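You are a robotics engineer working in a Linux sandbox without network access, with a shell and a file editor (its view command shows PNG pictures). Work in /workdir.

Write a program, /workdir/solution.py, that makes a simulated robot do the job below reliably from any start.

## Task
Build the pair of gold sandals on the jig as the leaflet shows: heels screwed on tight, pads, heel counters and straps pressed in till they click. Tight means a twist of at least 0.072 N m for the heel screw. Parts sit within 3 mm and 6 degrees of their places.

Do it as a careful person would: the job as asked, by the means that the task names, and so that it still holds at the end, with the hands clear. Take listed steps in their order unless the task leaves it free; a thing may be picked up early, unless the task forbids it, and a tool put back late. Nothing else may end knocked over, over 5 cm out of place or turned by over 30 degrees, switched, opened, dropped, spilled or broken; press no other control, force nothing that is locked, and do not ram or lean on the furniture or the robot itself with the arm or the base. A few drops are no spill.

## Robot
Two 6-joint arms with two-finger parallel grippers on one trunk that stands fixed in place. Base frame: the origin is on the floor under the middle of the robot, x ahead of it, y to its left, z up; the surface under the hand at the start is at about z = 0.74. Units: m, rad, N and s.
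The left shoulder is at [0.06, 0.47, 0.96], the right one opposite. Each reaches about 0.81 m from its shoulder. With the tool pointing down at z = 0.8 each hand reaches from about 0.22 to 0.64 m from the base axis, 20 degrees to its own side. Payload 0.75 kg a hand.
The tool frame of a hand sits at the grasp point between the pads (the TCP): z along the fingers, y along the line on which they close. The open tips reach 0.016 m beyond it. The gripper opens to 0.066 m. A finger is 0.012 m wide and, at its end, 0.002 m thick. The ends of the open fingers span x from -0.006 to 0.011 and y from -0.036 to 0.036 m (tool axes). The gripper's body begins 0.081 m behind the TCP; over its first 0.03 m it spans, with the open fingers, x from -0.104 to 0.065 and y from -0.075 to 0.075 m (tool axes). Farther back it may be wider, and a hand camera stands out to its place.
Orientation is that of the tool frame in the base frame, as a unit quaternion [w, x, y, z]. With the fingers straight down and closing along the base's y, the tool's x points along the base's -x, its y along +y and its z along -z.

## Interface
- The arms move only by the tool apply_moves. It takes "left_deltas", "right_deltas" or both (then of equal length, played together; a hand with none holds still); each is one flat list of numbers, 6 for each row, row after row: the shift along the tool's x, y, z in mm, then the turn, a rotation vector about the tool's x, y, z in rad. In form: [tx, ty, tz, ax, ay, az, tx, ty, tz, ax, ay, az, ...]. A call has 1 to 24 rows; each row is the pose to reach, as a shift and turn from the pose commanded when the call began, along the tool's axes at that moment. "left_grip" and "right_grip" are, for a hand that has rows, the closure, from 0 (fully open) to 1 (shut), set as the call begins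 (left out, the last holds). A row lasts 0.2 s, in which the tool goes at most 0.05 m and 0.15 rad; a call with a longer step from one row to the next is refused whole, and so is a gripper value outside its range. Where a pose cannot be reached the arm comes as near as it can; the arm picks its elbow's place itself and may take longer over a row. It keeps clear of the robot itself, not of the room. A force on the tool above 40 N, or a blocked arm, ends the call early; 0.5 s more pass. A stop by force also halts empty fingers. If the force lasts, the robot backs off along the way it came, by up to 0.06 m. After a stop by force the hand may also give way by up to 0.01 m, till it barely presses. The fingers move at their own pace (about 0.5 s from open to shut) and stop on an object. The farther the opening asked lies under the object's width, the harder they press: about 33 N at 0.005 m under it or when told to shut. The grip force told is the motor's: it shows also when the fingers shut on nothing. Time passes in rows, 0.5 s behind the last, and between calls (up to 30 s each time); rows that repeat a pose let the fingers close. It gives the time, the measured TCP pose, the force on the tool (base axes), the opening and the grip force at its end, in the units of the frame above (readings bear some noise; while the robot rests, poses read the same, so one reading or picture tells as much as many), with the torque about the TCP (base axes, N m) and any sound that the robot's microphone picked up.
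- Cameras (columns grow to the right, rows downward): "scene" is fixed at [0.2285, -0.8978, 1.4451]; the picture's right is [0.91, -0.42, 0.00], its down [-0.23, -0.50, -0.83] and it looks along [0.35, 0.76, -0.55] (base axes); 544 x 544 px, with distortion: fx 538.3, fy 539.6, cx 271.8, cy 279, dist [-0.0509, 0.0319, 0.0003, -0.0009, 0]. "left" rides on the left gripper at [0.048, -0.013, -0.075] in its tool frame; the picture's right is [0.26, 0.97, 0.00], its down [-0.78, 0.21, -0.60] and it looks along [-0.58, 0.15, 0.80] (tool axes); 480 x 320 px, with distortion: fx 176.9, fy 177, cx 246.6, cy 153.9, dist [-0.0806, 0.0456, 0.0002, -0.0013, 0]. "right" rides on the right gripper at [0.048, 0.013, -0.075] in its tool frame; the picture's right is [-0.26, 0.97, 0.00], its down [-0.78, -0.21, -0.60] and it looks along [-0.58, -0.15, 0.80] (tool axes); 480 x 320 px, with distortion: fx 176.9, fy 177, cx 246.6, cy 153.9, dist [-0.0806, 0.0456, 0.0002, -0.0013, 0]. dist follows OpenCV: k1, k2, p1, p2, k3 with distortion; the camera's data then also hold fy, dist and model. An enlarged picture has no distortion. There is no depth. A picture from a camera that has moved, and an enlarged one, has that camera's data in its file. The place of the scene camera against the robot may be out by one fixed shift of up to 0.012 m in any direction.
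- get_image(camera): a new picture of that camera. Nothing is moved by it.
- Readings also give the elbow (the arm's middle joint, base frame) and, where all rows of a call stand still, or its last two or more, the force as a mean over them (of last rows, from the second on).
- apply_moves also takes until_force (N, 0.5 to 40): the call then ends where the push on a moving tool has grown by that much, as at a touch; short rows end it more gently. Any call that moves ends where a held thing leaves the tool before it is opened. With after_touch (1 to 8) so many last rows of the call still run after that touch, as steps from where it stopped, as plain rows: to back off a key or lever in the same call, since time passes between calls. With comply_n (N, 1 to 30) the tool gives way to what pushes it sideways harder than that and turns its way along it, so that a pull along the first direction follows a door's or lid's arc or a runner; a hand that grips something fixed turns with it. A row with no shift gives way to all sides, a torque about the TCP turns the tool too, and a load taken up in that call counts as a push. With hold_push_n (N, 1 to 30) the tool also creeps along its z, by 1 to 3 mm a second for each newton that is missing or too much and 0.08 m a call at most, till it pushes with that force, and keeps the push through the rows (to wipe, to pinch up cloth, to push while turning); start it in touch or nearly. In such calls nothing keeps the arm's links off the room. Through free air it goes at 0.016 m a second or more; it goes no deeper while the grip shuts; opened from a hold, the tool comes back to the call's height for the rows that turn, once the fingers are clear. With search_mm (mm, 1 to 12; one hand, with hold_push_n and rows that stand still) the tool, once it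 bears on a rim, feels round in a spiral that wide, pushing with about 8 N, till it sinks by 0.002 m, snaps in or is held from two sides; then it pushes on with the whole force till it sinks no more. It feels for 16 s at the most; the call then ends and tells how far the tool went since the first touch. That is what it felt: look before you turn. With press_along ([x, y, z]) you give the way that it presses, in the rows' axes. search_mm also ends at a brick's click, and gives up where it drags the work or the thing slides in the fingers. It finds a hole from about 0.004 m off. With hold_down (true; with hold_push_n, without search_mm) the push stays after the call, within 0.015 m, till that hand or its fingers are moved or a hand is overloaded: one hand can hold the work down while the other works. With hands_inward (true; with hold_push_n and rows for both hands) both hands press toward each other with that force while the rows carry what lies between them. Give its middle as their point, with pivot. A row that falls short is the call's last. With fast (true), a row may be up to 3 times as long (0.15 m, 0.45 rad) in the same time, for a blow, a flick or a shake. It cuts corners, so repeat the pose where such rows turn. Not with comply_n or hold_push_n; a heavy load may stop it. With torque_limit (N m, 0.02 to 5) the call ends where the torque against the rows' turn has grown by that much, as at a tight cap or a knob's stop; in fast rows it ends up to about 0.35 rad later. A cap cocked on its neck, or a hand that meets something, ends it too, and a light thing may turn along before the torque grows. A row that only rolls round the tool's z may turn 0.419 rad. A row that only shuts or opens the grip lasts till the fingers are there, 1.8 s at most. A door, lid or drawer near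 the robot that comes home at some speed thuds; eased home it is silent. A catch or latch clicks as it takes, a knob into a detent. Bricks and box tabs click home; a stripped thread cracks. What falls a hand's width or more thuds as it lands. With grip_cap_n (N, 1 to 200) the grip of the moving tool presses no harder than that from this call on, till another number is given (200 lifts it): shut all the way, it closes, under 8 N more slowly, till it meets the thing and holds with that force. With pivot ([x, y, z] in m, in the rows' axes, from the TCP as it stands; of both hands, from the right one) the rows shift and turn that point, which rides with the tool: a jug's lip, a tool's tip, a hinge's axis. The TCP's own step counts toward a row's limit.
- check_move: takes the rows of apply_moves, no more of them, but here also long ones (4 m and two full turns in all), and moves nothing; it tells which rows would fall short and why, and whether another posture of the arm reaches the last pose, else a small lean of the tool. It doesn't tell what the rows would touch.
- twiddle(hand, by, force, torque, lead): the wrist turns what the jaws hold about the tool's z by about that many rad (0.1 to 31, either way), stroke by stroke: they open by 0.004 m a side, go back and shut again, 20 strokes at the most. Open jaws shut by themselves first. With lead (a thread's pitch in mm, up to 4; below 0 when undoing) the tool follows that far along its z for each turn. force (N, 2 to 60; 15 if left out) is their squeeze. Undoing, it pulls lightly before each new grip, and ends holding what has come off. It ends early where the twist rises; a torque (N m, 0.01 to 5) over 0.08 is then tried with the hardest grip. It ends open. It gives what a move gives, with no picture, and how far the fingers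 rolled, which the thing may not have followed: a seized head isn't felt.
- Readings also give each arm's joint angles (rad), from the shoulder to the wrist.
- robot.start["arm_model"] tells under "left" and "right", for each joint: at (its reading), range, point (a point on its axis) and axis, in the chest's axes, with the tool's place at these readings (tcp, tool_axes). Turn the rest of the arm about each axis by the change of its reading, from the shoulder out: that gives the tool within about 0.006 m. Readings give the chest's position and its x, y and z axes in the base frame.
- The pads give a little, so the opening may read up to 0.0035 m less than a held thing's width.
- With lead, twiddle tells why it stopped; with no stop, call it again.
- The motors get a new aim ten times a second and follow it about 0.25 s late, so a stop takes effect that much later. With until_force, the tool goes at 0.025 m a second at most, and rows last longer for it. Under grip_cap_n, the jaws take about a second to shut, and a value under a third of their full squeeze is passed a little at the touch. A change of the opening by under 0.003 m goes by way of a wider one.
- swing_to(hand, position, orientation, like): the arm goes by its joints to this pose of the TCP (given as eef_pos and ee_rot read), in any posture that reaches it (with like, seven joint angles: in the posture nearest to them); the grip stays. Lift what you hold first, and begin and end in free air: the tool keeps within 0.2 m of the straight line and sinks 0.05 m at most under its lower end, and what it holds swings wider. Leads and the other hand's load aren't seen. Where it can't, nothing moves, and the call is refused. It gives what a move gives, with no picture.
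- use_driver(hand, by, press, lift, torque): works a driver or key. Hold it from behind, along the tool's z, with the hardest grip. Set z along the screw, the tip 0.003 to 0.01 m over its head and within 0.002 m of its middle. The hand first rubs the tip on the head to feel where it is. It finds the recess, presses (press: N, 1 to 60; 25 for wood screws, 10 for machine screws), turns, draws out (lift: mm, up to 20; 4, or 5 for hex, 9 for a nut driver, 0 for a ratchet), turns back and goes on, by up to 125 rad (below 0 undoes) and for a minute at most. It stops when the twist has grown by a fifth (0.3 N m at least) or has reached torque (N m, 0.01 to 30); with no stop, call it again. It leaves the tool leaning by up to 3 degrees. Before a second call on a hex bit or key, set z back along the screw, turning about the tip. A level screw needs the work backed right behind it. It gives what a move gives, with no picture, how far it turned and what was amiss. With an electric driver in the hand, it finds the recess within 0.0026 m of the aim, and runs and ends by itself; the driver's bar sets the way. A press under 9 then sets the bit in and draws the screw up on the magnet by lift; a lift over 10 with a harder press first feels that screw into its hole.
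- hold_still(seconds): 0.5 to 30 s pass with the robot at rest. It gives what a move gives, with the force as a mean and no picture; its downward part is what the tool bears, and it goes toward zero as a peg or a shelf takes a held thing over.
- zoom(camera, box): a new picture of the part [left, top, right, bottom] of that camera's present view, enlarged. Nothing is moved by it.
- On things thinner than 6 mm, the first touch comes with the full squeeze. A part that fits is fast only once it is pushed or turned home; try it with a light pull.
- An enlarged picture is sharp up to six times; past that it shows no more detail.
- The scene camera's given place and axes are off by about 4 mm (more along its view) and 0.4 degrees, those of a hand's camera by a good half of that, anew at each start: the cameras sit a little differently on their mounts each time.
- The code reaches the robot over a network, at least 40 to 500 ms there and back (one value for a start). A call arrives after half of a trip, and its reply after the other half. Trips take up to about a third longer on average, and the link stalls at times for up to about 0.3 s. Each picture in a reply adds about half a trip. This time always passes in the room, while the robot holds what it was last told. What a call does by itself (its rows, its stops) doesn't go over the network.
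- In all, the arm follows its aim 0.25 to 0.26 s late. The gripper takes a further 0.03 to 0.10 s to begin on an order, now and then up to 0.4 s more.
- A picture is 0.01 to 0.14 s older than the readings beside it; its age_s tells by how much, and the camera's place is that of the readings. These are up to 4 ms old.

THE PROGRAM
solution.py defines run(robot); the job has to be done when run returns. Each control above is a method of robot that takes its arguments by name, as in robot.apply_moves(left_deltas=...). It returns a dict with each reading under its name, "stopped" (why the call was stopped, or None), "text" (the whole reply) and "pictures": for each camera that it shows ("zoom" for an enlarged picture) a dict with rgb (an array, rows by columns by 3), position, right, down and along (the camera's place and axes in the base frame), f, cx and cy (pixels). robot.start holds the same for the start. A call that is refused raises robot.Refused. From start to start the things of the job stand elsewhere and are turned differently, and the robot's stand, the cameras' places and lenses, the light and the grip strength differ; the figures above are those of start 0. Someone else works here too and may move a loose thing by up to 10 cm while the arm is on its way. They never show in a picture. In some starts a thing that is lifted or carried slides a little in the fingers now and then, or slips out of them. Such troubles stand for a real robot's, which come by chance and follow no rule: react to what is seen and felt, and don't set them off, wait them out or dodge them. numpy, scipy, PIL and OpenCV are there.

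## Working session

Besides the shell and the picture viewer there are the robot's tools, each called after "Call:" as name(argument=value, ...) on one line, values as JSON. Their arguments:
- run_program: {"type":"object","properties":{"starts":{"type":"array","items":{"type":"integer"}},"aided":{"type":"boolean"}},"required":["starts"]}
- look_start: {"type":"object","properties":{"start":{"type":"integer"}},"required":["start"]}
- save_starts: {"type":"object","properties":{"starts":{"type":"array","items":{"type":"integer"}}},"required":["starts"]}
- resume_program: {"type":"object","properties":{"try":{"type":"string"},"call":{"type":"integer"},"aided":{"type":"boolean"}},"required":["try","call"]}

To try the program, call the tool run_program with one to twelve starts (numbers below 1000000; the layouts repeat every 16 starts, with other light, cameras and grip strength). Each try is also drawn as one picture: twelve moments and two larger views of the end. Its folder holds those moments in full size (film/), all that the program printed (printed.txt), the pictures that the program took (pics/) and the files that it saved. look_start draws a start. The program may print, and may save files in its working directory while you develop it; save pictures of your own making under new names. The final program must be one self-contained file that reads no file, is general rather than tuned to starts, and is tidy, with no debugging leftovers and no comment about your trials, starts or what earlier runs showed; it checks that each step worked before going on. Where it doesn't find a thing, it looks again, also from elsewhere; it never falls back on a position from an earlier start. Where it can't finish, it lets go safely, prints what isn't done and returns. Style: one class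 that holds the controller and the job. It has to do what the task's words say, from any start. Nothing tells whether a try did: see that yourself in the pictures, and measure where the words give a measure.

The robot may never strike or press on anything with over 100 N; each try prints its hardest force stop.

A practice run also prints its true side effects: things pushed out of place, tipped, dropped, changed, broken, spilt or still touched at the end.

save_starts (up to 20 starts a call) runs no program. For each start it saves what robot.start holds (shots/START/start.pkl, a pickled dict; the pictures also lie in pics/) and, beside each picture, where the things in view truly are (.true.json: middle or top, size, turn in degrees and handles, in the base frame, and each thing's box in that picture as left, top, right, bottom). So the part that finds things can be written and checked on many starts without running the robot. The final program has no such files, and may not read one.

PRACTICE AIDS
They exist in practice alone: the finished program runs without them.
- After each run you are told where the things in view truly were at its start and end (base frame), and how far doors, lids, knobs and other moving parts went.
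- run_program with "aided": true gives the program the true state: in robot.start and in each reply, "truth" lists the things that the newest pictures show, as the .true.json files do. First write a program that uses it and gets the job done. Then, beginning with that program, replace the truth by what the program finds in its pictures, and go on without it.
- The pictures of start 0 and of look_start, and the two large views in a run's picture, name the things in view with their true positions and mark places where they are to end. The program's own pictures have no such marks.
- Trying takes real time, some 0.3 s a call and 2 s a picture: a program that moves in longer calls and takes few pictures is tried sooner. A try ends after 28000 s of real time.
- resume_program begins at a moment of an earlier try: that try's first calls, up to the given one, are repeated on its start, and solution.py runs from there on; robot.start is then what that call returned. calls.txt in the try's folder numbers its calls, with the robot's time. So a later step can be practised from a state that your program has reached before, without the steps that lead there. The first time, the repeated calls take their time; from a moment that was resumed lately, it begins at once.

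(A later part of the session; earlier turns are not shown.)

```bash
cd /workdir; cat src/m_handle.py | head -420
```

```text
    # ------------------------------------------------------------ handling

    def attach(self, arm, part):
        hang(part, node(tool_at(arm, arm.joints)))
        arm.held = part

    def detach(self, arm):
        hang(arm.held, None)
        arm.held = None

    def close_in(self, arm, part, grasp):
        """Bring the open fingers to their place on a part, after a last look at where it is."""
        tool, giver = world(part) @ grasp.tool[0], self.holder(part)
        arm.opening = grasp.opening[0]
        self.approach(arm, tool @ pose(-0.045 * EZ), tool, arm.opening)
        if self.measure(self.glance([arm], part), part, (1.5, 1.5) if giver else ((1.5, 1.5, 0.4), 1.5)) < SEEN:
            part.in_doubt = True
            raise RuntimeError("the %s is not where it was" % part.kind.name)
        tool = world(part) @ grasp.tool[0]
        self.glide(arm, tool @ pose(-0.02 * EZ))
        self.settle(arm, tool @ pose(-0.016 * EZ), (1.5, 1.5), tries=2)
        return tool

    def pinch_part(self, arm, part, grasp):
        """Shut the fingers on a part, and see that they hold something of its width."""
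        part.missed.append(grasp.tool[0])
        tool = self.close_in(arm, part, grasp)
        self.glide(arm, shifted(tool, MM * EZ), 0.004)
        self.settle(arm, tool, (0.8, 0.7))
        self.grip(arm, 0)
        if max(0.8 * MM, 0.5 * grasp.width[0] - 2 * MM) < arm.gap < grasp.width[0] + 4 * MM:
            part.missed.pop()
            return
        part.in_doubt = True
        self.grip(arm, arm.opening)
        self.back_off(arm)
        raise RuntimeError("the fingers missed the " + part.kind.name)

    def measure_in_hand(self, arm):
        """Find out how a part sits in the fingers, with the other camera too if need be."""
        part = arm.held
        views = self.glance([arm], part)
        if self.measure(views, part, (1.5, 6), reaches=(24, 14, 8, 4)) < RECOGNISED:
            point = middle_of(part)
            views += self.inspect(point, 1.2 * part.shape.radius + 0.015, 2, part,
                                  [unit(views[0].camera.local[:3, 3] - point)])
            if self.measure(views, part, (4, 15), reaches=(24, 14, 8, 4)) < RECOGNISED:
                found = recognise(views, self.bodies(part), [part.kind], point)
                if found.share < SEEN:
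                    self.put_down(arm)
                    raise RuntimeError("the %s sits askew in the fingers" % part.kind.name)
                part.local = inv(part.parent.local) @ found.local
        part.in_doubt = False

    def pick(self, arm, part, grasp):
        self.pinch_part(arm, part, grasp)
        self.attach(arm, part)
        tool = tool_at(arm, arm.joints)
        self.glide(arm, shifted(tool, 0.012 * EZ), 0.003)
        self.follow(arm, [self.raised(arm, arm.joints, tool[2, 3] + rise) for rise in (0.025, 0.045)], 0.012)
        self.measure_in_hand(arm)

    def hand_over(self, taker, part, grasp, frame):
        giver = self.other(taker)
        self.approach(giver, frame @ inv(part.local), frame @ inv(part.local))
        self.measure_in_hand(giver)
        self.pinch_part(taker, part, grasp)
        self.detach(giver)
        self.attach(taker, part)
        self.grip(giver, giver.opening)
        self.back_off(giver, 0.055)
        self.park(giver)
        self.measure_in_hand(taker)

    def put_down(self, arm):
        """Set what the arm holds on a free spot of the board, upright or with its top towards the arm."""
        part, grasp, side = arm.held, self.present_grasp(arm), SIDE[arm.hand]
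        turns = np.vstack([[pose(turn=EZ * angle) for angle in around(12)], ALL_TURNS])
        frames = np.array([shifted(turn, (x, side * y, (MAT_TOP - 1) * MM - lowest(carried(turn, part.shape.balls))))
                           for x in (-0.12, -0.02, 0.04, 0.1) for y in (0.16, 0.21, 0.34) for turn in turns])
        wanted = unit(arm.base[:3, 3] - frames[:, :3, 3])
        cost = (strain(arm, frames @ grasp.tool[0]) - 0.7 * np.sum(frames[:, :3, 2] * wanted, 1)
                - (frames[:, 2, 2] > 0.999) + 0.3 * RANDOM.random(len(frames)))
        for k in np.argsort(cost)[:min(400, np.sum(cost < np.inf))]:
            balls = carried(shifted(frames[k], 6 * MM * EZ), part.shape.balls)
            if (room(balls, self.bodies(part), 0.01) > 4 * MM
                    and room(balls, self.bodies(part, self.table, self.board), 0.02) > 0.012
                    and effort(arm, grasp, frames[k][None], self.bodies(part)).min() < np.inf):
                tool = frames[k] @ grasp.tool[0]
                self.approach(arm, shifted(tool, 0.04 * EZ), tool)
                self.glide(arm, tool, 0.006)
                self.detach(arm)
                part.in_doubt = True
                self.grip(arm, arm.opening)
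                self.back_off(arm)
                return
        raise RuntimeError("no room to put the %s down" % part.kind.name)

    def fetch(self, part, goal):
        """Get a part into a hand that can put it in. Gives that arm."""
        for _ in range(6):
            arm = self.holder(part)
            if arm is not None and self.goal_costs(arm, part, self.present_grasp(arm), goal)[0][0] < PASS_COST + 2:
                return arm
            cost, run = self.plan(part, goal)
            if arm is None and run:
                self.pick(run[0][0], part, run[0][1])
            elif len(run) > 1:
                self.hand_over(run[1][0], part, *run[1][1:])
            elif cost < np.inf:
                return arm
            else:
                break
        part.in_doubt = True
        if self.holder(part) is not None:
            self.put_down(self.holder(part))
        raise RuntimeError("no way to bring the %s to its place" % part.kind.name)

    # ------------------------------------------------------------ fitting

    def marks(self, step, side):
        """The things against which the part of a step is lined up."""
        return [self.jig] + ([] if step == "heel" else [self.shoes[side]["heel" if step == "sole" else "sole"]])

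    def gauge(self, arms, part, step, side, doubt=(3, 6)):
        """Measure a part against its shoe. Gives its seat, turned as the part is."""
        lead, radius = apply(world(part), part.kind.lead), min(part.shape.radius + 0.012, 0.05)
        views = [self.snap(arm, lead + 0.25 * radius * EZ, radius) for arm in arms]
        if step == "sole":
            views += self.glance(arms, part)
        if self.measure(views, part, doubt, self.marks(step, side)) < SEEN:
            part.in_doubt = True
            raise RuntimeError("the %s is not seen where it should be" % part.kind.name)
        return self.nearest_seat(part, step, side)

    def nearest_seat(self, part, step, side):
        seat = min(self.seat(step, side) @ part.kind.turns, key=lambda frame: apart(frame, world(part))[1])
        return seat @ pose(turn=rotvec(inv(seat) @ world(part)) * EZ * (len(part.kind.turns) > 2))

    def insert(self, arm, part, step, side):
        """Put a held part into its place and let go of it there."""
        kind, above = part.kind, (part.kind.entry + 9 * MM) * EZ
        seat = self.goal_costs(arm, part, self.present_grasp(arm), self.seat(step, side))[1][0]
        self.approach(arm, shifted(seat, above + 0.025 * EZ) @ inv(part.local), seat @ inv(part.local))
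        self.measure_in_hand(arm)
        self.glide(arm, shifted(seat, above + 3 * MM * EZ) @ inv(part.local))
        spots = kind.lead + np.outer((0, 1, -1), min(kind.shape.radius / 2, 0.02) * EY)
        arms = self.watch(arm, apply(seat, np.vstack([spots + kind.entry * EZ, spots + above])), part)
        for aside in ((0, 0), (0, 0), (0.7, 0), (-0.35, 0.6), (-0.35, -0.6)):
            for _ in range(3):
                seat = self.gauge(arms, part, step, side)
                wrong = offset(world(part) @ pose(kind.lead), shifted(seat, above) @ pose(kind.lead))
                if np.hypot(*wrong[:2]) < 2.5 * MM and wrong[2] > -3 * MM and np.linalg.norm(wrong[3:]) < 2 * DEG:
                    break
                self.glide(arm, shifted(seat, above) @ inv(part.local), 0.004)
            tool = shifted(seat, np.r_[aside, 0] * MM) @ inv(part.local)
            height = self.creep(arm, tool, apply(part.local, kind.lead), kind.entry, kind.proud + 0.2 * MM)
            if part.fast or height < max(kind.entry - 2.5 * MM, 3 * MM) - 0.4 * kind.proud:
                break
            self.glide(arm, shifted(tool_at(arm, arm.joints), above - height * EZ), 0.004)
        else:
            part.missed.append(inv(part.local))
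            self.put_down(arm)
            raise RuntimeError("the %s does not go in" % kind.name)
        if part.fast or step in CLICKING and central(self.present_grasp(arm), kind.lead)[0]:
            self.bear_down(arm, part)
        self.detach(arm)
        if step == "screw":
            part.local = seat
        self.grip(arm, arm.opening)
        self.back_off(arm)
        self.check(arms, part, step, side)

    def bear_down(self, arm, part):
        """Press on a part harder and harder till it clicks. A light push stays, for letting go."""
        start = tool_at(arm, arm.joints)
        for force in (2, 5, 8, 11, 14, 17, 20):
            if not part.fast and apart(tool_at(arm, arm.joints), start)[0] < 5 * MM:
                self.push(arm, force, apply(world(part), part.kind.lead))
        self.push(arm, 3.5, apply(world(part), part.kind.lead))

    def accept(self, part, step, side, leniency=1.0):
        """Count a part as put in if it sits in its place. From the screw on, all ride on the sole."""
        shoe, wrong = self.shoes[side], offset(world(part), self.nearest_seat(part, step, side))
        sizes = np.abs([np.hypot(*wrong[:2]) / MM, wrong[2] / MM, np.hypot(*wrong[3:5]) / DEG, wrong[5] / DEG])
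        if self.holder(part) is not None or np.any(sizes / leniency > FITS[step]):
            return False
        shoe[step], part.fast = part, part.fast or step in ("heel", "sole")
        for name in shoe.keys() - {"sole"} if "screw" in shoe else ():
            hang(shoe[name], shoe["sole"])
        return True

    def check(self, arms, part, step, side):
        """See that a part has clicked or at least sits in its place; if not, it counts as loose."""
        self.shoes[side].pop(step, None)
        if part.fast:
            part.local, part.parent = self.nearest_seat(part, step, side), None
        else:
            self.gauge(arms, part, step, side, (1.5, 3))
        if not self.accept(part, step, side):
            raise RuntimeError("the %s does not sit right" % part.kind.name)

    def touch(self, arm, tool, distance=0.03):
        """Set the shut fingertips on something, coming along the fingers from a distance."""
        arm.opening = 2 * MM
        self.approach(arm, shifted(tool, 7 * MM * EZ) @ pose(-distance * EZ), tool, arm.opening)
        self.glide(arm, shifted(tool, 7 * MM * EZ))
        self.creep(arm, tool, TIP, 0, -3 * MM)

    def press(self, step, side):
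        """Press a part that stands in its holes till it clicks."""
        part = self.shoes[side][step]
        ways = part.kind.presses
        own = ways.cost + sum(1.0 * alike(ways, tool) for tool in part.missed)
        costs = np.array([own + effort(arm, ways, world(part)[None], self.bodies(part))[0] for arm in self.arms.values()])
        if costs.min() == np.inf:
            raise RuntimeError("no way to press the " + step)
        hand, k = np.unravel_index(costs.argmin(), costs.shape)
        arm, way = self.arms[HANDS[hand]], ways[[k]]
        part.missed.append(way.tool[0])
        if way.width[0] > 0:
            self.pinch_part(arm, part, way)
        else:
            self.touch(arm, world(part) @ way.tool[0])
        self.bear_down(arm, part)
        self.grip(arm, arm.opening)
        self.back_off(arm)
        self.check(self.watch(arm, middle_of(part)[None], part), part, step, side)
        if not part.fast:
            raise RuntimeError("the %s has not clicked in" % step)

    def over_screw(self, screw):
        """The arm that stands best on a screw, upright but not stretched, and the axes of its tool there."""
        best = (np.inf,)
        for lean, arm in itertools.product(np.arange(15), self.free_arms(middle_of(screw))):
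            outward = unit((middle_of(screw) - arm.base[:3, 3]) * (1, 1, 0))
            axes = rot(np.cross(outward, EZ) * lean * DEG) @ facing(-EZ, np.cross(EZ, outward))
            joints = joints_for(arm, np.array([pose(middle_of(screw) + rise * EZ, axes) @ pose(-SPINDLE)
                                               for rise in (0, 0.02)]))
            cost = (lean / 5) ** 2 + (max(0.95 - joints[0, 2], 0) / 0.2) ** 2
            if leeway(joints).min() > 0.02 and cost < best[0]:
                best = (cost, arm, axes)
        if best[0] == np.inf:
            raise RuntimeError("the screw is out of reach")
        return best[1:]

    def steady(self, arm, side):
        """Hold the front of a sole down with the shut fingertips, if the other arm leaves room."""
        sole, ways, other = self.shoes[side]["sole"], pokes(TOE_TOP), self.other(arm)
        frames = world(sole) @ [pose(x * MM * EX) for x in (140, 165)]
        cost = (ways.cost + effort(arm, ways, frames, self.bodies(sole))).ravel()
        tools, there = (frames[:, None] @ ways.tool).reshape(-1, 4, 4), arm_balls(other, other.joints)
        for k in np.flatnonzero(cost < LAST_RESORT):
            clear = between(arm_balls(arm, joints_for(arm, tools[k])), there)
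            cost[k] += 100 * max(0.05 - clear, 0) + overdrawn(clear - 0.025, 0)
        tool = tools[cost.argmin()]
        before = joints_for(arm, shifted(tool, 7 * MM * EZ) @ pose(-0.07 * EZ))
        if cost.min() < LAST_RESORT and self.route(arm, before) is None:
            self.park(arm)
        if cost.min() < LAST_RESORT and self.route(arm, before) is not None:
            self.touch(arm, tool, 0.07)
            self.push(arm, 6, apply(tool, TIP))
            arm.task = "steadying"

    def screw_hole(self, side):
        return apply(world(self.shoes[side]["sole"]), SEAT_TOP * MM * EZ)

    def find_head(self, arms, side):
        """Measure where a screw's head is now. Gives a close picture of its top."""
        screw = self.shoes[side]["screw"]
        screw.local[2, 3] = SEAT_TOP * MM + max(RUN_DOWN - screw.turned, 0) * THREAD
        views = [self.snap(arm, world(screw)[:3, 3], 0.03) for arm in arms]
        self.measure(views, screw, ((1.2, 1.2, 0.3), 0.5), self.marks("screw", side))
        close = self.snap(arms[0], world(screw)[:3, 3])
        close.camera = views[0].camera
        return head_patch(close, screw)

    def on_screw(self, arm, axes, side, height):
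        """The tool's pose with its tips so high over the sole, and its last joint as it is."""
        place = np.r_[world(self.shoes[side]["screw"])[:2, 3], self.screw_hole(side)[2] + height]
        joints = np.r_[joints_for(arm, pose(place, axes) @ pose(-SPINDLE))[:5], arm.joints[5]]
        return pose(place, tool_at(arm, joints)[:3, :3]) @ pose(-SPINDLE)

    def take_head(self, arm, axes, side):
        """Set the fingertips on the sole round a screw's head and shut them. Tells whether they hold it.

        They keep the sole pressed down, lest the thread drag the heel round under it, and a little
        along their own lean, lest they tip the shoe.
        """
        self.settle(arm, self.on_screw(arm, axes, side, OVER_HEAD), (2, 2.5), SPINDLE, 2)
        tool = self.on_screw(arm, axes, side, 0)
        self.creep(arm, tool, SPINDLE, 2 * MM, -4 * MM)
        across, along, _ = self.miss(arm, tool, SPINDLE)[:3] * (1, 1, 0) @ tool[:3, :3]
        print("      off %.1f %.1f" % (across / MM, along / MM))  # DEV
        if abs(across) > 2 * MM or abs(along) > 3 * MM:
            return False
        centred = arm.joints + small_move(arm, self.miss(arm, tool, SPINDLE) * (1, 1, 0, 0, 0, 0), SPINDLE)
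        way = 1.3 * axes[:, 2] * (1, 1, 0) + 0.04 * EX - EZ
        self.follow(arm, [centred], 0.004, force=8 * way, point=apply(tool, SPINDLE))
        self.grip(arm, 0)
        self.follow(arm, [centred], 0.004, force=13 * way, point=apply(tool, SPINDLE))
        return 6 * MM < arm.gap < 11 * MM

    def stroke(self, arm, axes, side):
        """Turn a screw on, near its end only by an eighth of a turn. Gives how far the fingers turned."""
        screw, by = self.shoes[side]["screw"], 0.0
        if self.take_head(arm, axes, side):
            start = rolled(arm)
            # The robot ends the move if the head slips out of the fingers.
            with contextlib.suppress(RuntimeError):
                self.roll(arm, np.clip(RUN_DOWN + 2 - screw.turned, SHORT_STROKE, LONG_STROKE))
            by = rolled(arm) - start
        screw.turned += by
        print("      %.1f %.3f %.1f" % (screw.turned, arm.twist, arm.gap / MM), self.near("screw", screw), self.near("heel", screw)[1:])  # DEV
        self.follow(arm, [arm.joints], 0.004, arm.opening)
        self.glide(arm, self.on_screw(arm, axes, side, OVER_HEAD), 0.004)
        if not arm.aim_known:
            self.swing(arm, arm.joints)
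        self.roll(arm, STROKE_START - rolled(arm))
        return by

    def tighten(self, side):
        """Run a screw down with the fingers, till its cross has twice stayed behind their hardest grip.

        The twist at which they slip lies well over the one asked for.
        """
        screw = self.shoes[side]["screw"]
        arm, axes = self.over_screw(screw)
        over = pose(world(screw)[:3, 3], axes) @ pose(-SPINDLE)
        arm.task, arm.opening, helper, self.shaken = "turning", 0.018, self.other(arm), True
        self.approach(arm, shifted(over, 0.016 * EZ), over, arm.opening)
        self.roll(arm, STROKE_START - rolled(arm))
        self.settle(arm, self.on_screw(arm, axes, side, OVER_HEAD), (2, 2.5), SPINDLE, 2)
        shank = self.screw_hole(side) + np.outer((2, 5, 8), MM * EZ)
        arms = self.watch(arm, shank, screw)
        head, slips = self.find_head(arms, side), 0
        print("      lean %.0f" % (math.acos(min(-axes[2, 2], 1)) / DEG))  # DEV
        if np.hypot(*axes[:2, 2]) > TIPPING_LEAN:
            self.steady(helper, side)
        for _ in range(22):
            by = self.stroke(arm, axes, side)
            before, head = head, self.find_head(arms[:1] if helper.task else arms, side)
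            slips += abs(by - SHORT_STROKE) < 0.2 and unturned(before, head)
            if slips == 2 or screw.turned > RUN_DOWN + 9:
                break
        self.back_off(arm, 0.025)
        if helper.task:
            self.back_off(helper, 0.08)
            arms = self.watch(arm, shank, screw)
        arm.task = helper.task = None
        self.gauge(arms, screw, "screw", side, ((1.5, 1.5, 3), 1))
        proud = screw.local[2, 3] - SEAT_TOP * MM
        if slips < 2 or proud > 1.3 * MM:
            screw.turned = RUN_DOWN - proud / THREAD
            raise RuntimeError("the screw does not get tight")
        screw.local, screw.fast = pose(SEAT_TOP * MM * EZ), True

    # ------------------------------------------------------------ the job

    def undone(self):
        """The steps that are left, in the leaflet's order, each with the shoes that need it."""
        left = [(step, [side for side, shoe in self.shoes.items() if step not in shoe or not shoe[step].fast])
                for step in STEPS]
        return [(step, sides) for step, sides in left if sides]

    def free_hands(self):
        """After a mishap, take note of what has been dropped and bring the hands into free air."""
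        for arm in self.arms.values():
            if arm.held is not None and arm.held.fast:
                self.detach(arm)
        for arm in filter(dropped, self.arms.values()):
            part, middle = arm.held, middle_of(arm.held)
            self.detach(arm)
            floor = support(middle[None], [body for body in self.known(part) if CREAM in body.shape.paint])[0]
            part.local, part.in_doubt = shifted(part.local, (floor + 0.012 - middle[2]) * EZ), True
        for arm in sorted(self.arms.values(), key=lambda arm: arm.held is not None):
            arm.task = None
            if arm.held is None and self.clearance(arm, arm_balls(arm, arm.joints), 0.02)[:2].min() < 0.008:
                self.grip(arm, arm.opening)
                self.back_off(arm)
            if not arm.aim_known:
                tool = tool_at(arm, arm.joints)
                self.follow(arm, [self.raised(arm, arm.joints, tool[2, 3] + rise) for rise in (0.015, 0.04)], 0.006)
                self.swing(arm, arm.joints)

    def get_ready(self):
        """Make sure of whatever is in doubt, and of the parts for the next step."""
        self.free_hands()
        for side in HANDS:
            if self.shaken and "sole" in self.shoes[side]:
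                self.look_over(side)
        self.shaken = False
        for part in [part for part in self.parts if part.in_doubt]:
            if self.holder(part) is None:
                self.find_again(part)
            else:
                self.measure_in_hand(self.holder(part))
        if any(kind.name.endswith(step) for kind in self.missing() for step, _ in self.undone()[:1]):
            self.search_bench()

    def advance(self):
        """Do the next thing that the leaflet asks for."""
        step, sides = self.undone()[0]
        begun = [side for side in sides if step in self.shoes[side]]
        laden = [arm for arm in self.arms.values()
                 if arm.held is not None and (begun or not arm.held.kind.name.endswith(step))]
        if laden:
            self.put_down(laden[0])
        elif begun and step == "screw":
            self.tighten(begun[0])
        elif begun:
            self.press(step, begun[0])
        elif not any(self.accept(part, step, side) for side in sides for part in self.spare(step)):
            side, part = self.choose(step, sides)
            self.insert(self.fetch(part, self.seat(step, side)), part, step, side)

    def start_up(self):
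        self.find_board()
        for arm in self.arms.values():
            self.survey(arm)
```

```bash
cd /workdir; sed -n 420,460p src/m_handle.py; cat src/f_plan.py
```

```text
            self.survey(arm)
        for arm in self.arms.values():
            self.swing(arm, arm.joints)

    def build(self):
        """Work through the leaflet, and look the shoes over after each mishap and at the end."""
        self.start_up()
        mishaps = collections.Counter()
        while self.undone() or self.shaken:
            try:
                self.get_ready()
                if self.undone():
                    self.advance()
                    self.shaken = self.shaken or not self.undone()
            except self.troubles as trouble:
                print("Mishap:", trouble)
                self.mishap()  # DEV
                self.shaken = True
                mishaps[len(self.undone())] += 1
                if max(mishaps.values()) > PATIENCE:
                    raise

    def run(self):
        try:
            self.build()
        except self.troubles as trouble:
            print("Giving up:", trouble)
        for arm in self.arms.values():
            with contextlib.suppress(*self.troubles):
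                self.free_hands()
                if arm.held is not None:
                    self.put_down(arm)
                self.park(arm)
        for step, sides in self.undone():
            print("Not done: %s of the %s sandal" % (step, " and the ".join(sides)))


def run(robot):
    Cobbler(robot).run()
from c_models import *  # DEV
from e_arm import *  # DEV


# ---------------------------------------------------------------- room to move

TIP = np.array([3.0, 0, 16.2]) * MM


def finger_balls():
    balls, z = [], 15.0
    while z > -75:
        x0, x1, inner, outer = (np.interp(-z, -FINGER[:, 0], column) for column in FINGER.T[1:])
        radius = (outer - inner) / 2
        across = np.linspace(x0 + 0.8 * radius, x1 - 0.8 * radius, round((x1 - x0) / radius / 1.5))
        balls += [(x, inner + radius, z, radius) for x in across]
        z -= 1.3 * radius
    return np.array(balls) * MM


FINGER_BALLS = finger_balls()
PALM_BALLS = MM * np.array([(0, y, -106, 27) for y in (-50, -17, 17, 50)]
                           + [(-45, 0, -106, 27), (-80, 0, -106, 28), (54, 13, -87, 20), (54, -13, -87, 20),
                              (0, 0, -140, 42), (0, 0, -175, 42), (0, 0, -205, 45)])
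SHUT_BALLS = np.vstack([FINGER_BALLS, FINGER_BALLS * (1, -1, 1, 1), PALM_BALLS])
SPARSE = np.flatnonzero((np.arange(len(SHUT_BALLS)) % 2 == 0) | (SHUT_BALLS[:, 3] > 8 * MM))
PARTING = np.outer(np.repeat([0.5, -0.5, 0], [len(FINGER_BALLS)] * 2 + [len(PALM_BALLS)]), (0, 1, 0, 0))


def hand_balls(gap):
    """Balls (x, y, z, radius) that fill the gripper at an opening, or at each of many, in tool axes."""
    return SHUT_BALLS + np.multiply.outer(gap, PARTING)


def carried(frames, balls):
    """Balls moved into one frame or into each of many."""
    centres = balls[..., :3] @ np.swapaxes(frames[..., :3, :3], -1, -2) + frames[..., None, :3, 3]
    return np.concatenate([centres, np.broadcast_to(balls[..., 3:], centres.shape[:-1] + (1,))], -1)


def link_balls(arm, joints):
    """Balls that fill the arm from the shoulder to the wrist."""
    points = apply(shifted(arm.base, arm.bias[12:]), chain(arm.hand, joints + arm.bias[:6])[2])
    return level(np.vstack([np.linspace(points[0], points[2], 5), np.linspace(points[2], points[3], 8)]), 0.045)


def arm_balls(arm, joints):
    """Balls that fill the gripper, what that holds and the arm."""
    balls = hand_balls(arm.gap)
    if arm.held is not None:
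        balls = np.vstack([balls, carried(arm.held.local, arm.held.shape.balls)])
    if arm.task == "turning":
        balls = np.vstack([balls] + [carried(pose(turn=EZ * angle), PALM_BALLS[5:6]) for angle in around(12)])
    return np.vstack([carried(tool_at(arm, joints), balls), link_balls(arm, joints)])


def lowest(balls):
    return (balls[..., 2] - balls[..., 3]).min(-1)


def off_trunk(arm, balls):
    """The spare room between the robot's trunk and the gripper, which is the first of these balls."""
    return (balls[..., 0] - balls[..., 3])[..., :len(SHUT_BALLS)].min(-1) - arm.base[0, 3] - 0.115


def skinned(shape):
    """The shape with points on its skin, so that distances to it are exact."""
    shape.tree = cKDTree(scatter(shape, int(shape.area.sum() / MM ** 2))[0])
    shape.boxes = np.array([(shape.points.min(0), shape.points.max(0))])
    shape.balls = level(scatter(shape, int(shape.area.sum() / (9 * MM) ** 2) + 10)[0], 2 * MM)
    return shape


def room(balls, bodies, enough):
    """The least distance from each set of balls to the bodies, up to what is enough."""
    flat = balls.reshape(-1, 4)
    least = np.full(len(flat), enough)
    for body in bodies if len(flat) else ():
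        centres, boxes = apply(inv(world(body)), flat[:, :3]).T, body.shape.boxes[..., None]
        whole = np.maximum(boxes[:, 0].min(0) - centres, centres - boxes[:, 1].max(0))
        near = np.flatnonzero(whole.max(0) - flat[:, 3] < least)
        centres = centres[:, near]
        if body.shape.tree is not None:
            distance = body.shape.tree.query(centres.T, eps=0.03)[0]
        else:
            beyond = np.maximum(boxes[:, 0] - centres, centres - boxes[:, 1])
            distance = (np.linalg.norm(np.maximum(beyond, 0), axis=1) + np.minimum(beyond.max(1), 0)).min(0)
        least[near] = np.minimum(least[near], distance - flat[near, 3])
    return least.reshape(balls.shape[:-1]).min(-1, initial=enough)


def between(balls, others, smallest=4 * MM):
    """The least distance from each set of balls to some other balls."""
    others = others[others[:, 3] > smallest]
    square = (np.sum(balls[..., :3] ** 2, -1)[..., None] + np.sum(others[:, :3] ** 2, 1)
              - 2 * balls[..., :3] @ others[:, :3].T)
    return (np.sqrt(np.abs(square)) - others[:, 3] - balls[..., 3:]).min((-1, -2))


# ---------------------------------------------------------------- ways to hold the parts

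def around(count):
    return np.arange(count) * 2 * math.pi / count


def heading(angle):
    return np.array([math.cos(angle), math.sin(angle), 0])


def facing(z, y):
    """Axes with the given z, and y as near to the given one as can be."""
    x = unit(np.cross(y, z))
    return np.stack([x, np.cross(z, x), np.broadcast_to(z, x.shape)], -1)


def attitudes(fold):
    """Turns spread evenly over all that a part can have."""
    k = np.arange(36) + 0.5
    height, angle = 1 - k / 18, k * 2.399963
    axes = facing(np.c_[np.sqrt(1 - height ** 2)[:, None] * np.c_[np.cos(angle), np.sin(angle)], height], EY + 0.01 * EX)
    return np.vstack([axes @ rot(EZ * roll / fold) for roll in around(max(8 // fold, 1))])


ALL_TURNS = np.array([pose(turn=turn) for turn in attitudes(1)])
HAND_TO_HAND = 8 * MM
PASS_COST, LAST_RESORT = 2.0, 6.0


def pinch(middle, line, width, opening, past, cost=0.0, aside=(0,)):
    """Fingers closing along a line on a spot of a part (mm). They reach past the spot by so much,
    which may lie aside of their middle."""
    return [Record(middle=np.array(middle) * MM, line=line, width=width * MM, cost=cost + 0.2 * abs(shift),
                   opening=min(opening * MM, WIDEST), spot=TIP + np.array([shift, 0, -past]) * MM)
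            for shift in aside]


def skewed(middle, line, axis, width, depth, spare, past, cost, angles):
    """Pinches across a width that are turned about an axis, so that they hold by its corners."""
    found = []
    for angle in sorted({sign * a * DEG for a in angles for sign in (1, -1)}):
        span = width * math.cos(angle) + depth * abs(math.sin(angle))
        found += pinch(middle, rot(axis * angle) @ line, span, span + spare, past, cost + 2 * abs(angle))
    return found


def pinches(kind, side=1):
    """All the ways in which a kind of part can be pinched."""
    found = []
    if kind == "heel":
        for angle, (z, radius, cost) in itertools.product(around(16)[:8], ((39, 23.4, 0), (15, 18.4, 0.3))):
            width = radius * (1 + math.cos(max(0.558 - min(angle, math.pi - angle), 0)))
            found += pinch(z * EZ - heading(angle) * (radius - width / 2) * np.sign(math.cos(angle)),
                           heading(angle), width, width + 20, 6, cost + 0.4 * abs(math.cos(angle)))
    elif kind == "sole":
        edges, under = sole_profile()
        for x, turn, cost in ((67, 0.03, 0), (45, 0.1, 1), (25, 0, 1.5)):
            found += skewed((x, side * edges(x).mean(), under(x) + 4), heading(90 * DEG + side * turn), EZ,
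                            np.ptp(edges(x)), 30, 20, 8, cost, (0, 10, 20))
    elif kind == "screw":
        for angle in around(24)[:12]:
            found += pinch(2 * EZ, heading(angle), 9, 22, 3) + pinch(2 * EZ, heading(angle), 9, 17, 2, 0.2, (-2.7, 2.7))
        for angle in around(8)[:4]:
            found += pinch(-11 * EZ, heading(angle), 4.8, 14, 3, 0.5)
    elif kind == "pad":
        for angle in around(24)[:12]:
            found += pinch(3.2 * EZ, heading(angle), 29, 42, 2) + pinch(3.2 * EZ, heading(angle), 29, 42, 1.5, 0, (-4, 4))
    elif kind == "counter":
        found += pinch((-1, 0, 16), EY, 53.6, 66, 5)
        for angle in (-0.2, 0.2):
            found += pinch((-1, 0, 14), heading(90 * DEG + angle), 54.2, 66, 5, 0.3)
        for along, below in itertools.product((-0.9, -0.7, -0.5, -0.25, 0, 0.25, 0.5, 0.7, 0.9), (False, True)):
            up = abs(7 / counter_wall(along, 1.0)[2] - (not below))
            point = counter_wall(along, up)
            normal = unit(np.cross(counter_wall(along + 0.01, up) - point, counter_wall(along, up + 0.01) - point))
            found += pinch(point - 1.7 * normal, normal, 3.6, 15, 4, 0.7)
    else:
        if kind == "bow":
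            found += skewed(8 * EZ, EY, EZ, 56.4, 9, 20, 4, 0, (0, 10))
            found += pinch(9 * EZ, EY, 56.4, 66, 1, 0, (-3.5, 3.5))
            found += skewed(28.1 * EZ, EZ, EY, 13, 2, 9, 2, 0.6, (0, 15))
        along = [-0.85, -0.75, -0.66, 0.66, 0.75, 0.85] if kind == "bow" else [-0.8, -0.65, -0.5, -0.25, 0, 0.25, 0.5, 0.65, 0.8]
        thick = 5 if kind == "bow" else 4
        for point, normal, half in zip(*arch(kind, np.array(along))):
            found += pinch(point - thick / 2 * normal, normal, thick, 15, 4, 0.5)
            for edge in (half - 2, 2 - half):
                found += pinch(point - thick / 2 * normal + edge * EX, normal, thick, 11.5, 2, 0.9)
            found += skewed(point - 1.6 * normal, EX, np.cross(normal, EX), 2 * half, 3.2, 14, 4,
                            abs(point[1]) / 50, (0, 16, 26, 36) if abs(point[1]) > 24 else (0,))
    return found


def holds(tools, widths, openings, costs):
    """A set of grasps: tool poses in the part's axes."""
    return np.rec.fromarrays([tools, widths, openings, costs], dtype=[
        ("tool", float, (4, 4)), ("width", float), ("opening", float), ("cost", float)])


def hands_on(grasps, gaps, back=0.0):
    """The gripper's balls for each grasp, in the part's axes."""
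    return carried(grasps.tool @ pose(-back * EZ), hand_balls(gaps))


def grasps_for(shape, ways):
    """All grasps of a part that its own shape leaves room for."""
    part, found = [node(np.eye(4), shape=shape)], []
    for way in ways:
        first = unit(np.cross(way.line, EZ if abs(way.line[2]) < 0.9 else EY))
        axes = [facing(rot(way.line * angle) @ first, sign * way.line) for angle in around(32) for sign in (1, -1)]
        grasps = holds([pose(way.middle - turn @ way.spot, turn) for turn in axes],
                       *np.outer((way.width, way.opening, way.cost), np.ones(len(axes))))
        grasps = grasps[room(hands_on(grasps, grasps.width + 2 * MM), part, MM) > 0.2 * MM]
        for back in (0, 0.01, 0.02, 0.035):
            grasps = grasps[room(hands_on(grasps, grasps.opening, back), part, 2 * MM) > 1.5 * MM]
        found.append(grasps)
    return np.concatenate(found).view(np.recarray)


def central(grasps, lead):
    """Which grasps hold a part over the middle of what goes into the shoe."""
    return np.linalg.norm((grasps.tool @ np.r_[TIP - 4 * MM * EZ, 1])[:, :2] - lead[:2], axis=1) < 10 * MM


def pokes(top):
    """Grasps that put the shut fingertips on the top of a part, so many mm over its origin."""
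    turns = [rot(EZ * angle) @ DOWN @ rot(EY * lean * DEG) for angle in around(16) for lean in range(-56, 57, 8)]
    tools = [pose(top * MM * EZ - turn @ (TIP - np.clip(30 * turn[2, 0], -5, 5) * MM * EX), turn) for turn in turns]
    return holds(tools, *np.zeros((2, len(tools))), [0.2 + 1.5 * abs(turn[1, 2]) for turn in turns])


def strain(arm, tools):
    """A cost for holding the tool at these poses; infinite where the arm can't."""
    joints = joints_for(arm, tools)
    spare, stretch = leeway(joints), np.maximum(STEADY_ELBOW - joints[..., 2], 0)
    lean = np.arccos(np.clip(-tools[..., 2, 2], -1, 1))
    return 0.8 * lean ** 2 + 12 * np.maximum(0.3 - spare, 0) ** 2 + 4 * stretch ** 2 + overdrawn(spare, 0.03)


def overdrawn(spare, margin):
    """The cost of going into a safety margin, or beyond it."""
    return np.where(spare > -margin, LAST_RESORT * (spare < 0), np.inf)


def effort(arm, grasps, frames, bodies):
    """For each pose of a part and each grasp, the cost of having the hand on it there."""
    tools = frames[:, None] @ grasps.tool
    cost = np.max([strain(arm, way) for way in (tools, tools @ pose(-0.04 * EZ), pose(0.02 * EZ) @ tools)], 0)
    cost += 0.08 * np.abs(joints_for(arm, tools)[..., 5])
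    for row, frame in zip(cost, frames):
        able = np.flatnonzero(row < np.inf)
        for some in np.array_split(able, len(able) // 200 + 1):
            balls = [carried(frame, hands_on(grasps[some], grasps.opening[some], back)) for back in (0, 0.015, 0.04)]
            clear = np.min([room(b + (0, 0, 0, 0.15) * b, bodies, 6 * MM) for b in balls], 0)
            row[some] += 1.5 * (1 - clear / (6 * MM)) ** 2 + overdrawn(clear - 0.4 * MM, 1.6 * MM)
            row[some[off_trunk(arm, np.array(balls)).min(0) < 0]] = np.inf
    return cost


def assorted(grasps, cost, count, within=0.35):
    """The numbers of the cheapest grasps that are unlike each other."""
    cost, found = cost.copy(), []
    while len(found) < count and cost.min() < np.inf:
        found.append(np.argmin(cost))
        cost[alike(grasps, grasps.tool[found[-1]], within)] = np.inf
    return found


def alike(grasps, tool, within=0.35):
    return (np.abs(grasps.tool - tool) * (1, 1, 1, 25)).max((1, 2)) < within


def jostling(given, grasps, cost):
    """Costs of grasps, raised by how near each comes to a hand that holds the part already."""
    cost = np.where(grasps.tool[:, :3, 2] @ given.tool[0, :3, 2] < 0.5, cost, np.inf)
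    able = np.flatnonzero(cost < np.inf)
    there = (hands_on(given, given.opening)[0, SPARSE] * (1, 1, 1, 1.3)).astype(np.float32)
    for some in np.array_split(able, len(able) // 100 + 1):
        balls = hands_on(grasps[some], grasps.opening[some])[:, SPARSE] * (1, 1, 1, 1.3)
        clear = between(balls.astype(np.float32), there, 0) / HAND_TO_HAND
        cost[some] += np.where(clear > 1, 2 * np.maximum(1 - clear / 3, 0), np.inf)
    return cost


def meeting(giver, given, taker, taken, bodies):
    """The best pose of a part for passing it from one hand's grasp to the other's, and its cost."""
    middle = (giver.base[1, 3] + taker.base[1, 3]) / 2
    places = np.array(list(itertools.product((-0.08, 0.02), middle + np.linspace(-0.18, 0.18, 5), (0.14, 0.19))))
    frames = np.tile(ALL_TURNS, (len(places), 1, 1))
    frames[:, :3, 3] = np.repeat(places, len(ALL_TURNS), 0)
    cost = 3 * frames[:, 2, 3] + 0.25 * (np.abs(frames[:, 1, 3]) < 0.14)
    for arm, grasp in ((giver, given), (taker, taken)):
        for back in (0, 0.05):
            cost = cost + 0.15 * strain(arm, frames @ grasp.tool[0] @ pose(-back * EZ))
            frames, cost = frames[cost < np.inf], cost[cost < np.inf]
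        spare = off_trunk(arm, carried(frames @ grasp.tool[0] @ pose(-0.055 * EZ), PALM_BALLS))
        frames, cost = frames[spare > 0], cost[spare > 0]
    hands = np.vstack([hands_on(grasp, grasp.opening)[0] for grasp in (given, taken)])
    for k in np.argsort(cost)[:20]:
        balls = carried(frames[k], hands)
        links = [link_balls(arm, joints_for(arm, frames[k] @ grasp.tool[0]))
                 for arm, grasp in ((giver, given), (taker, taken))]
        if lowest(balls) > 0.06 and between(*links) > 0.04 and room(balls, bodies, 0.02) > 0.01:
            return cost[k], frames[k]
    return np.inf, None
```

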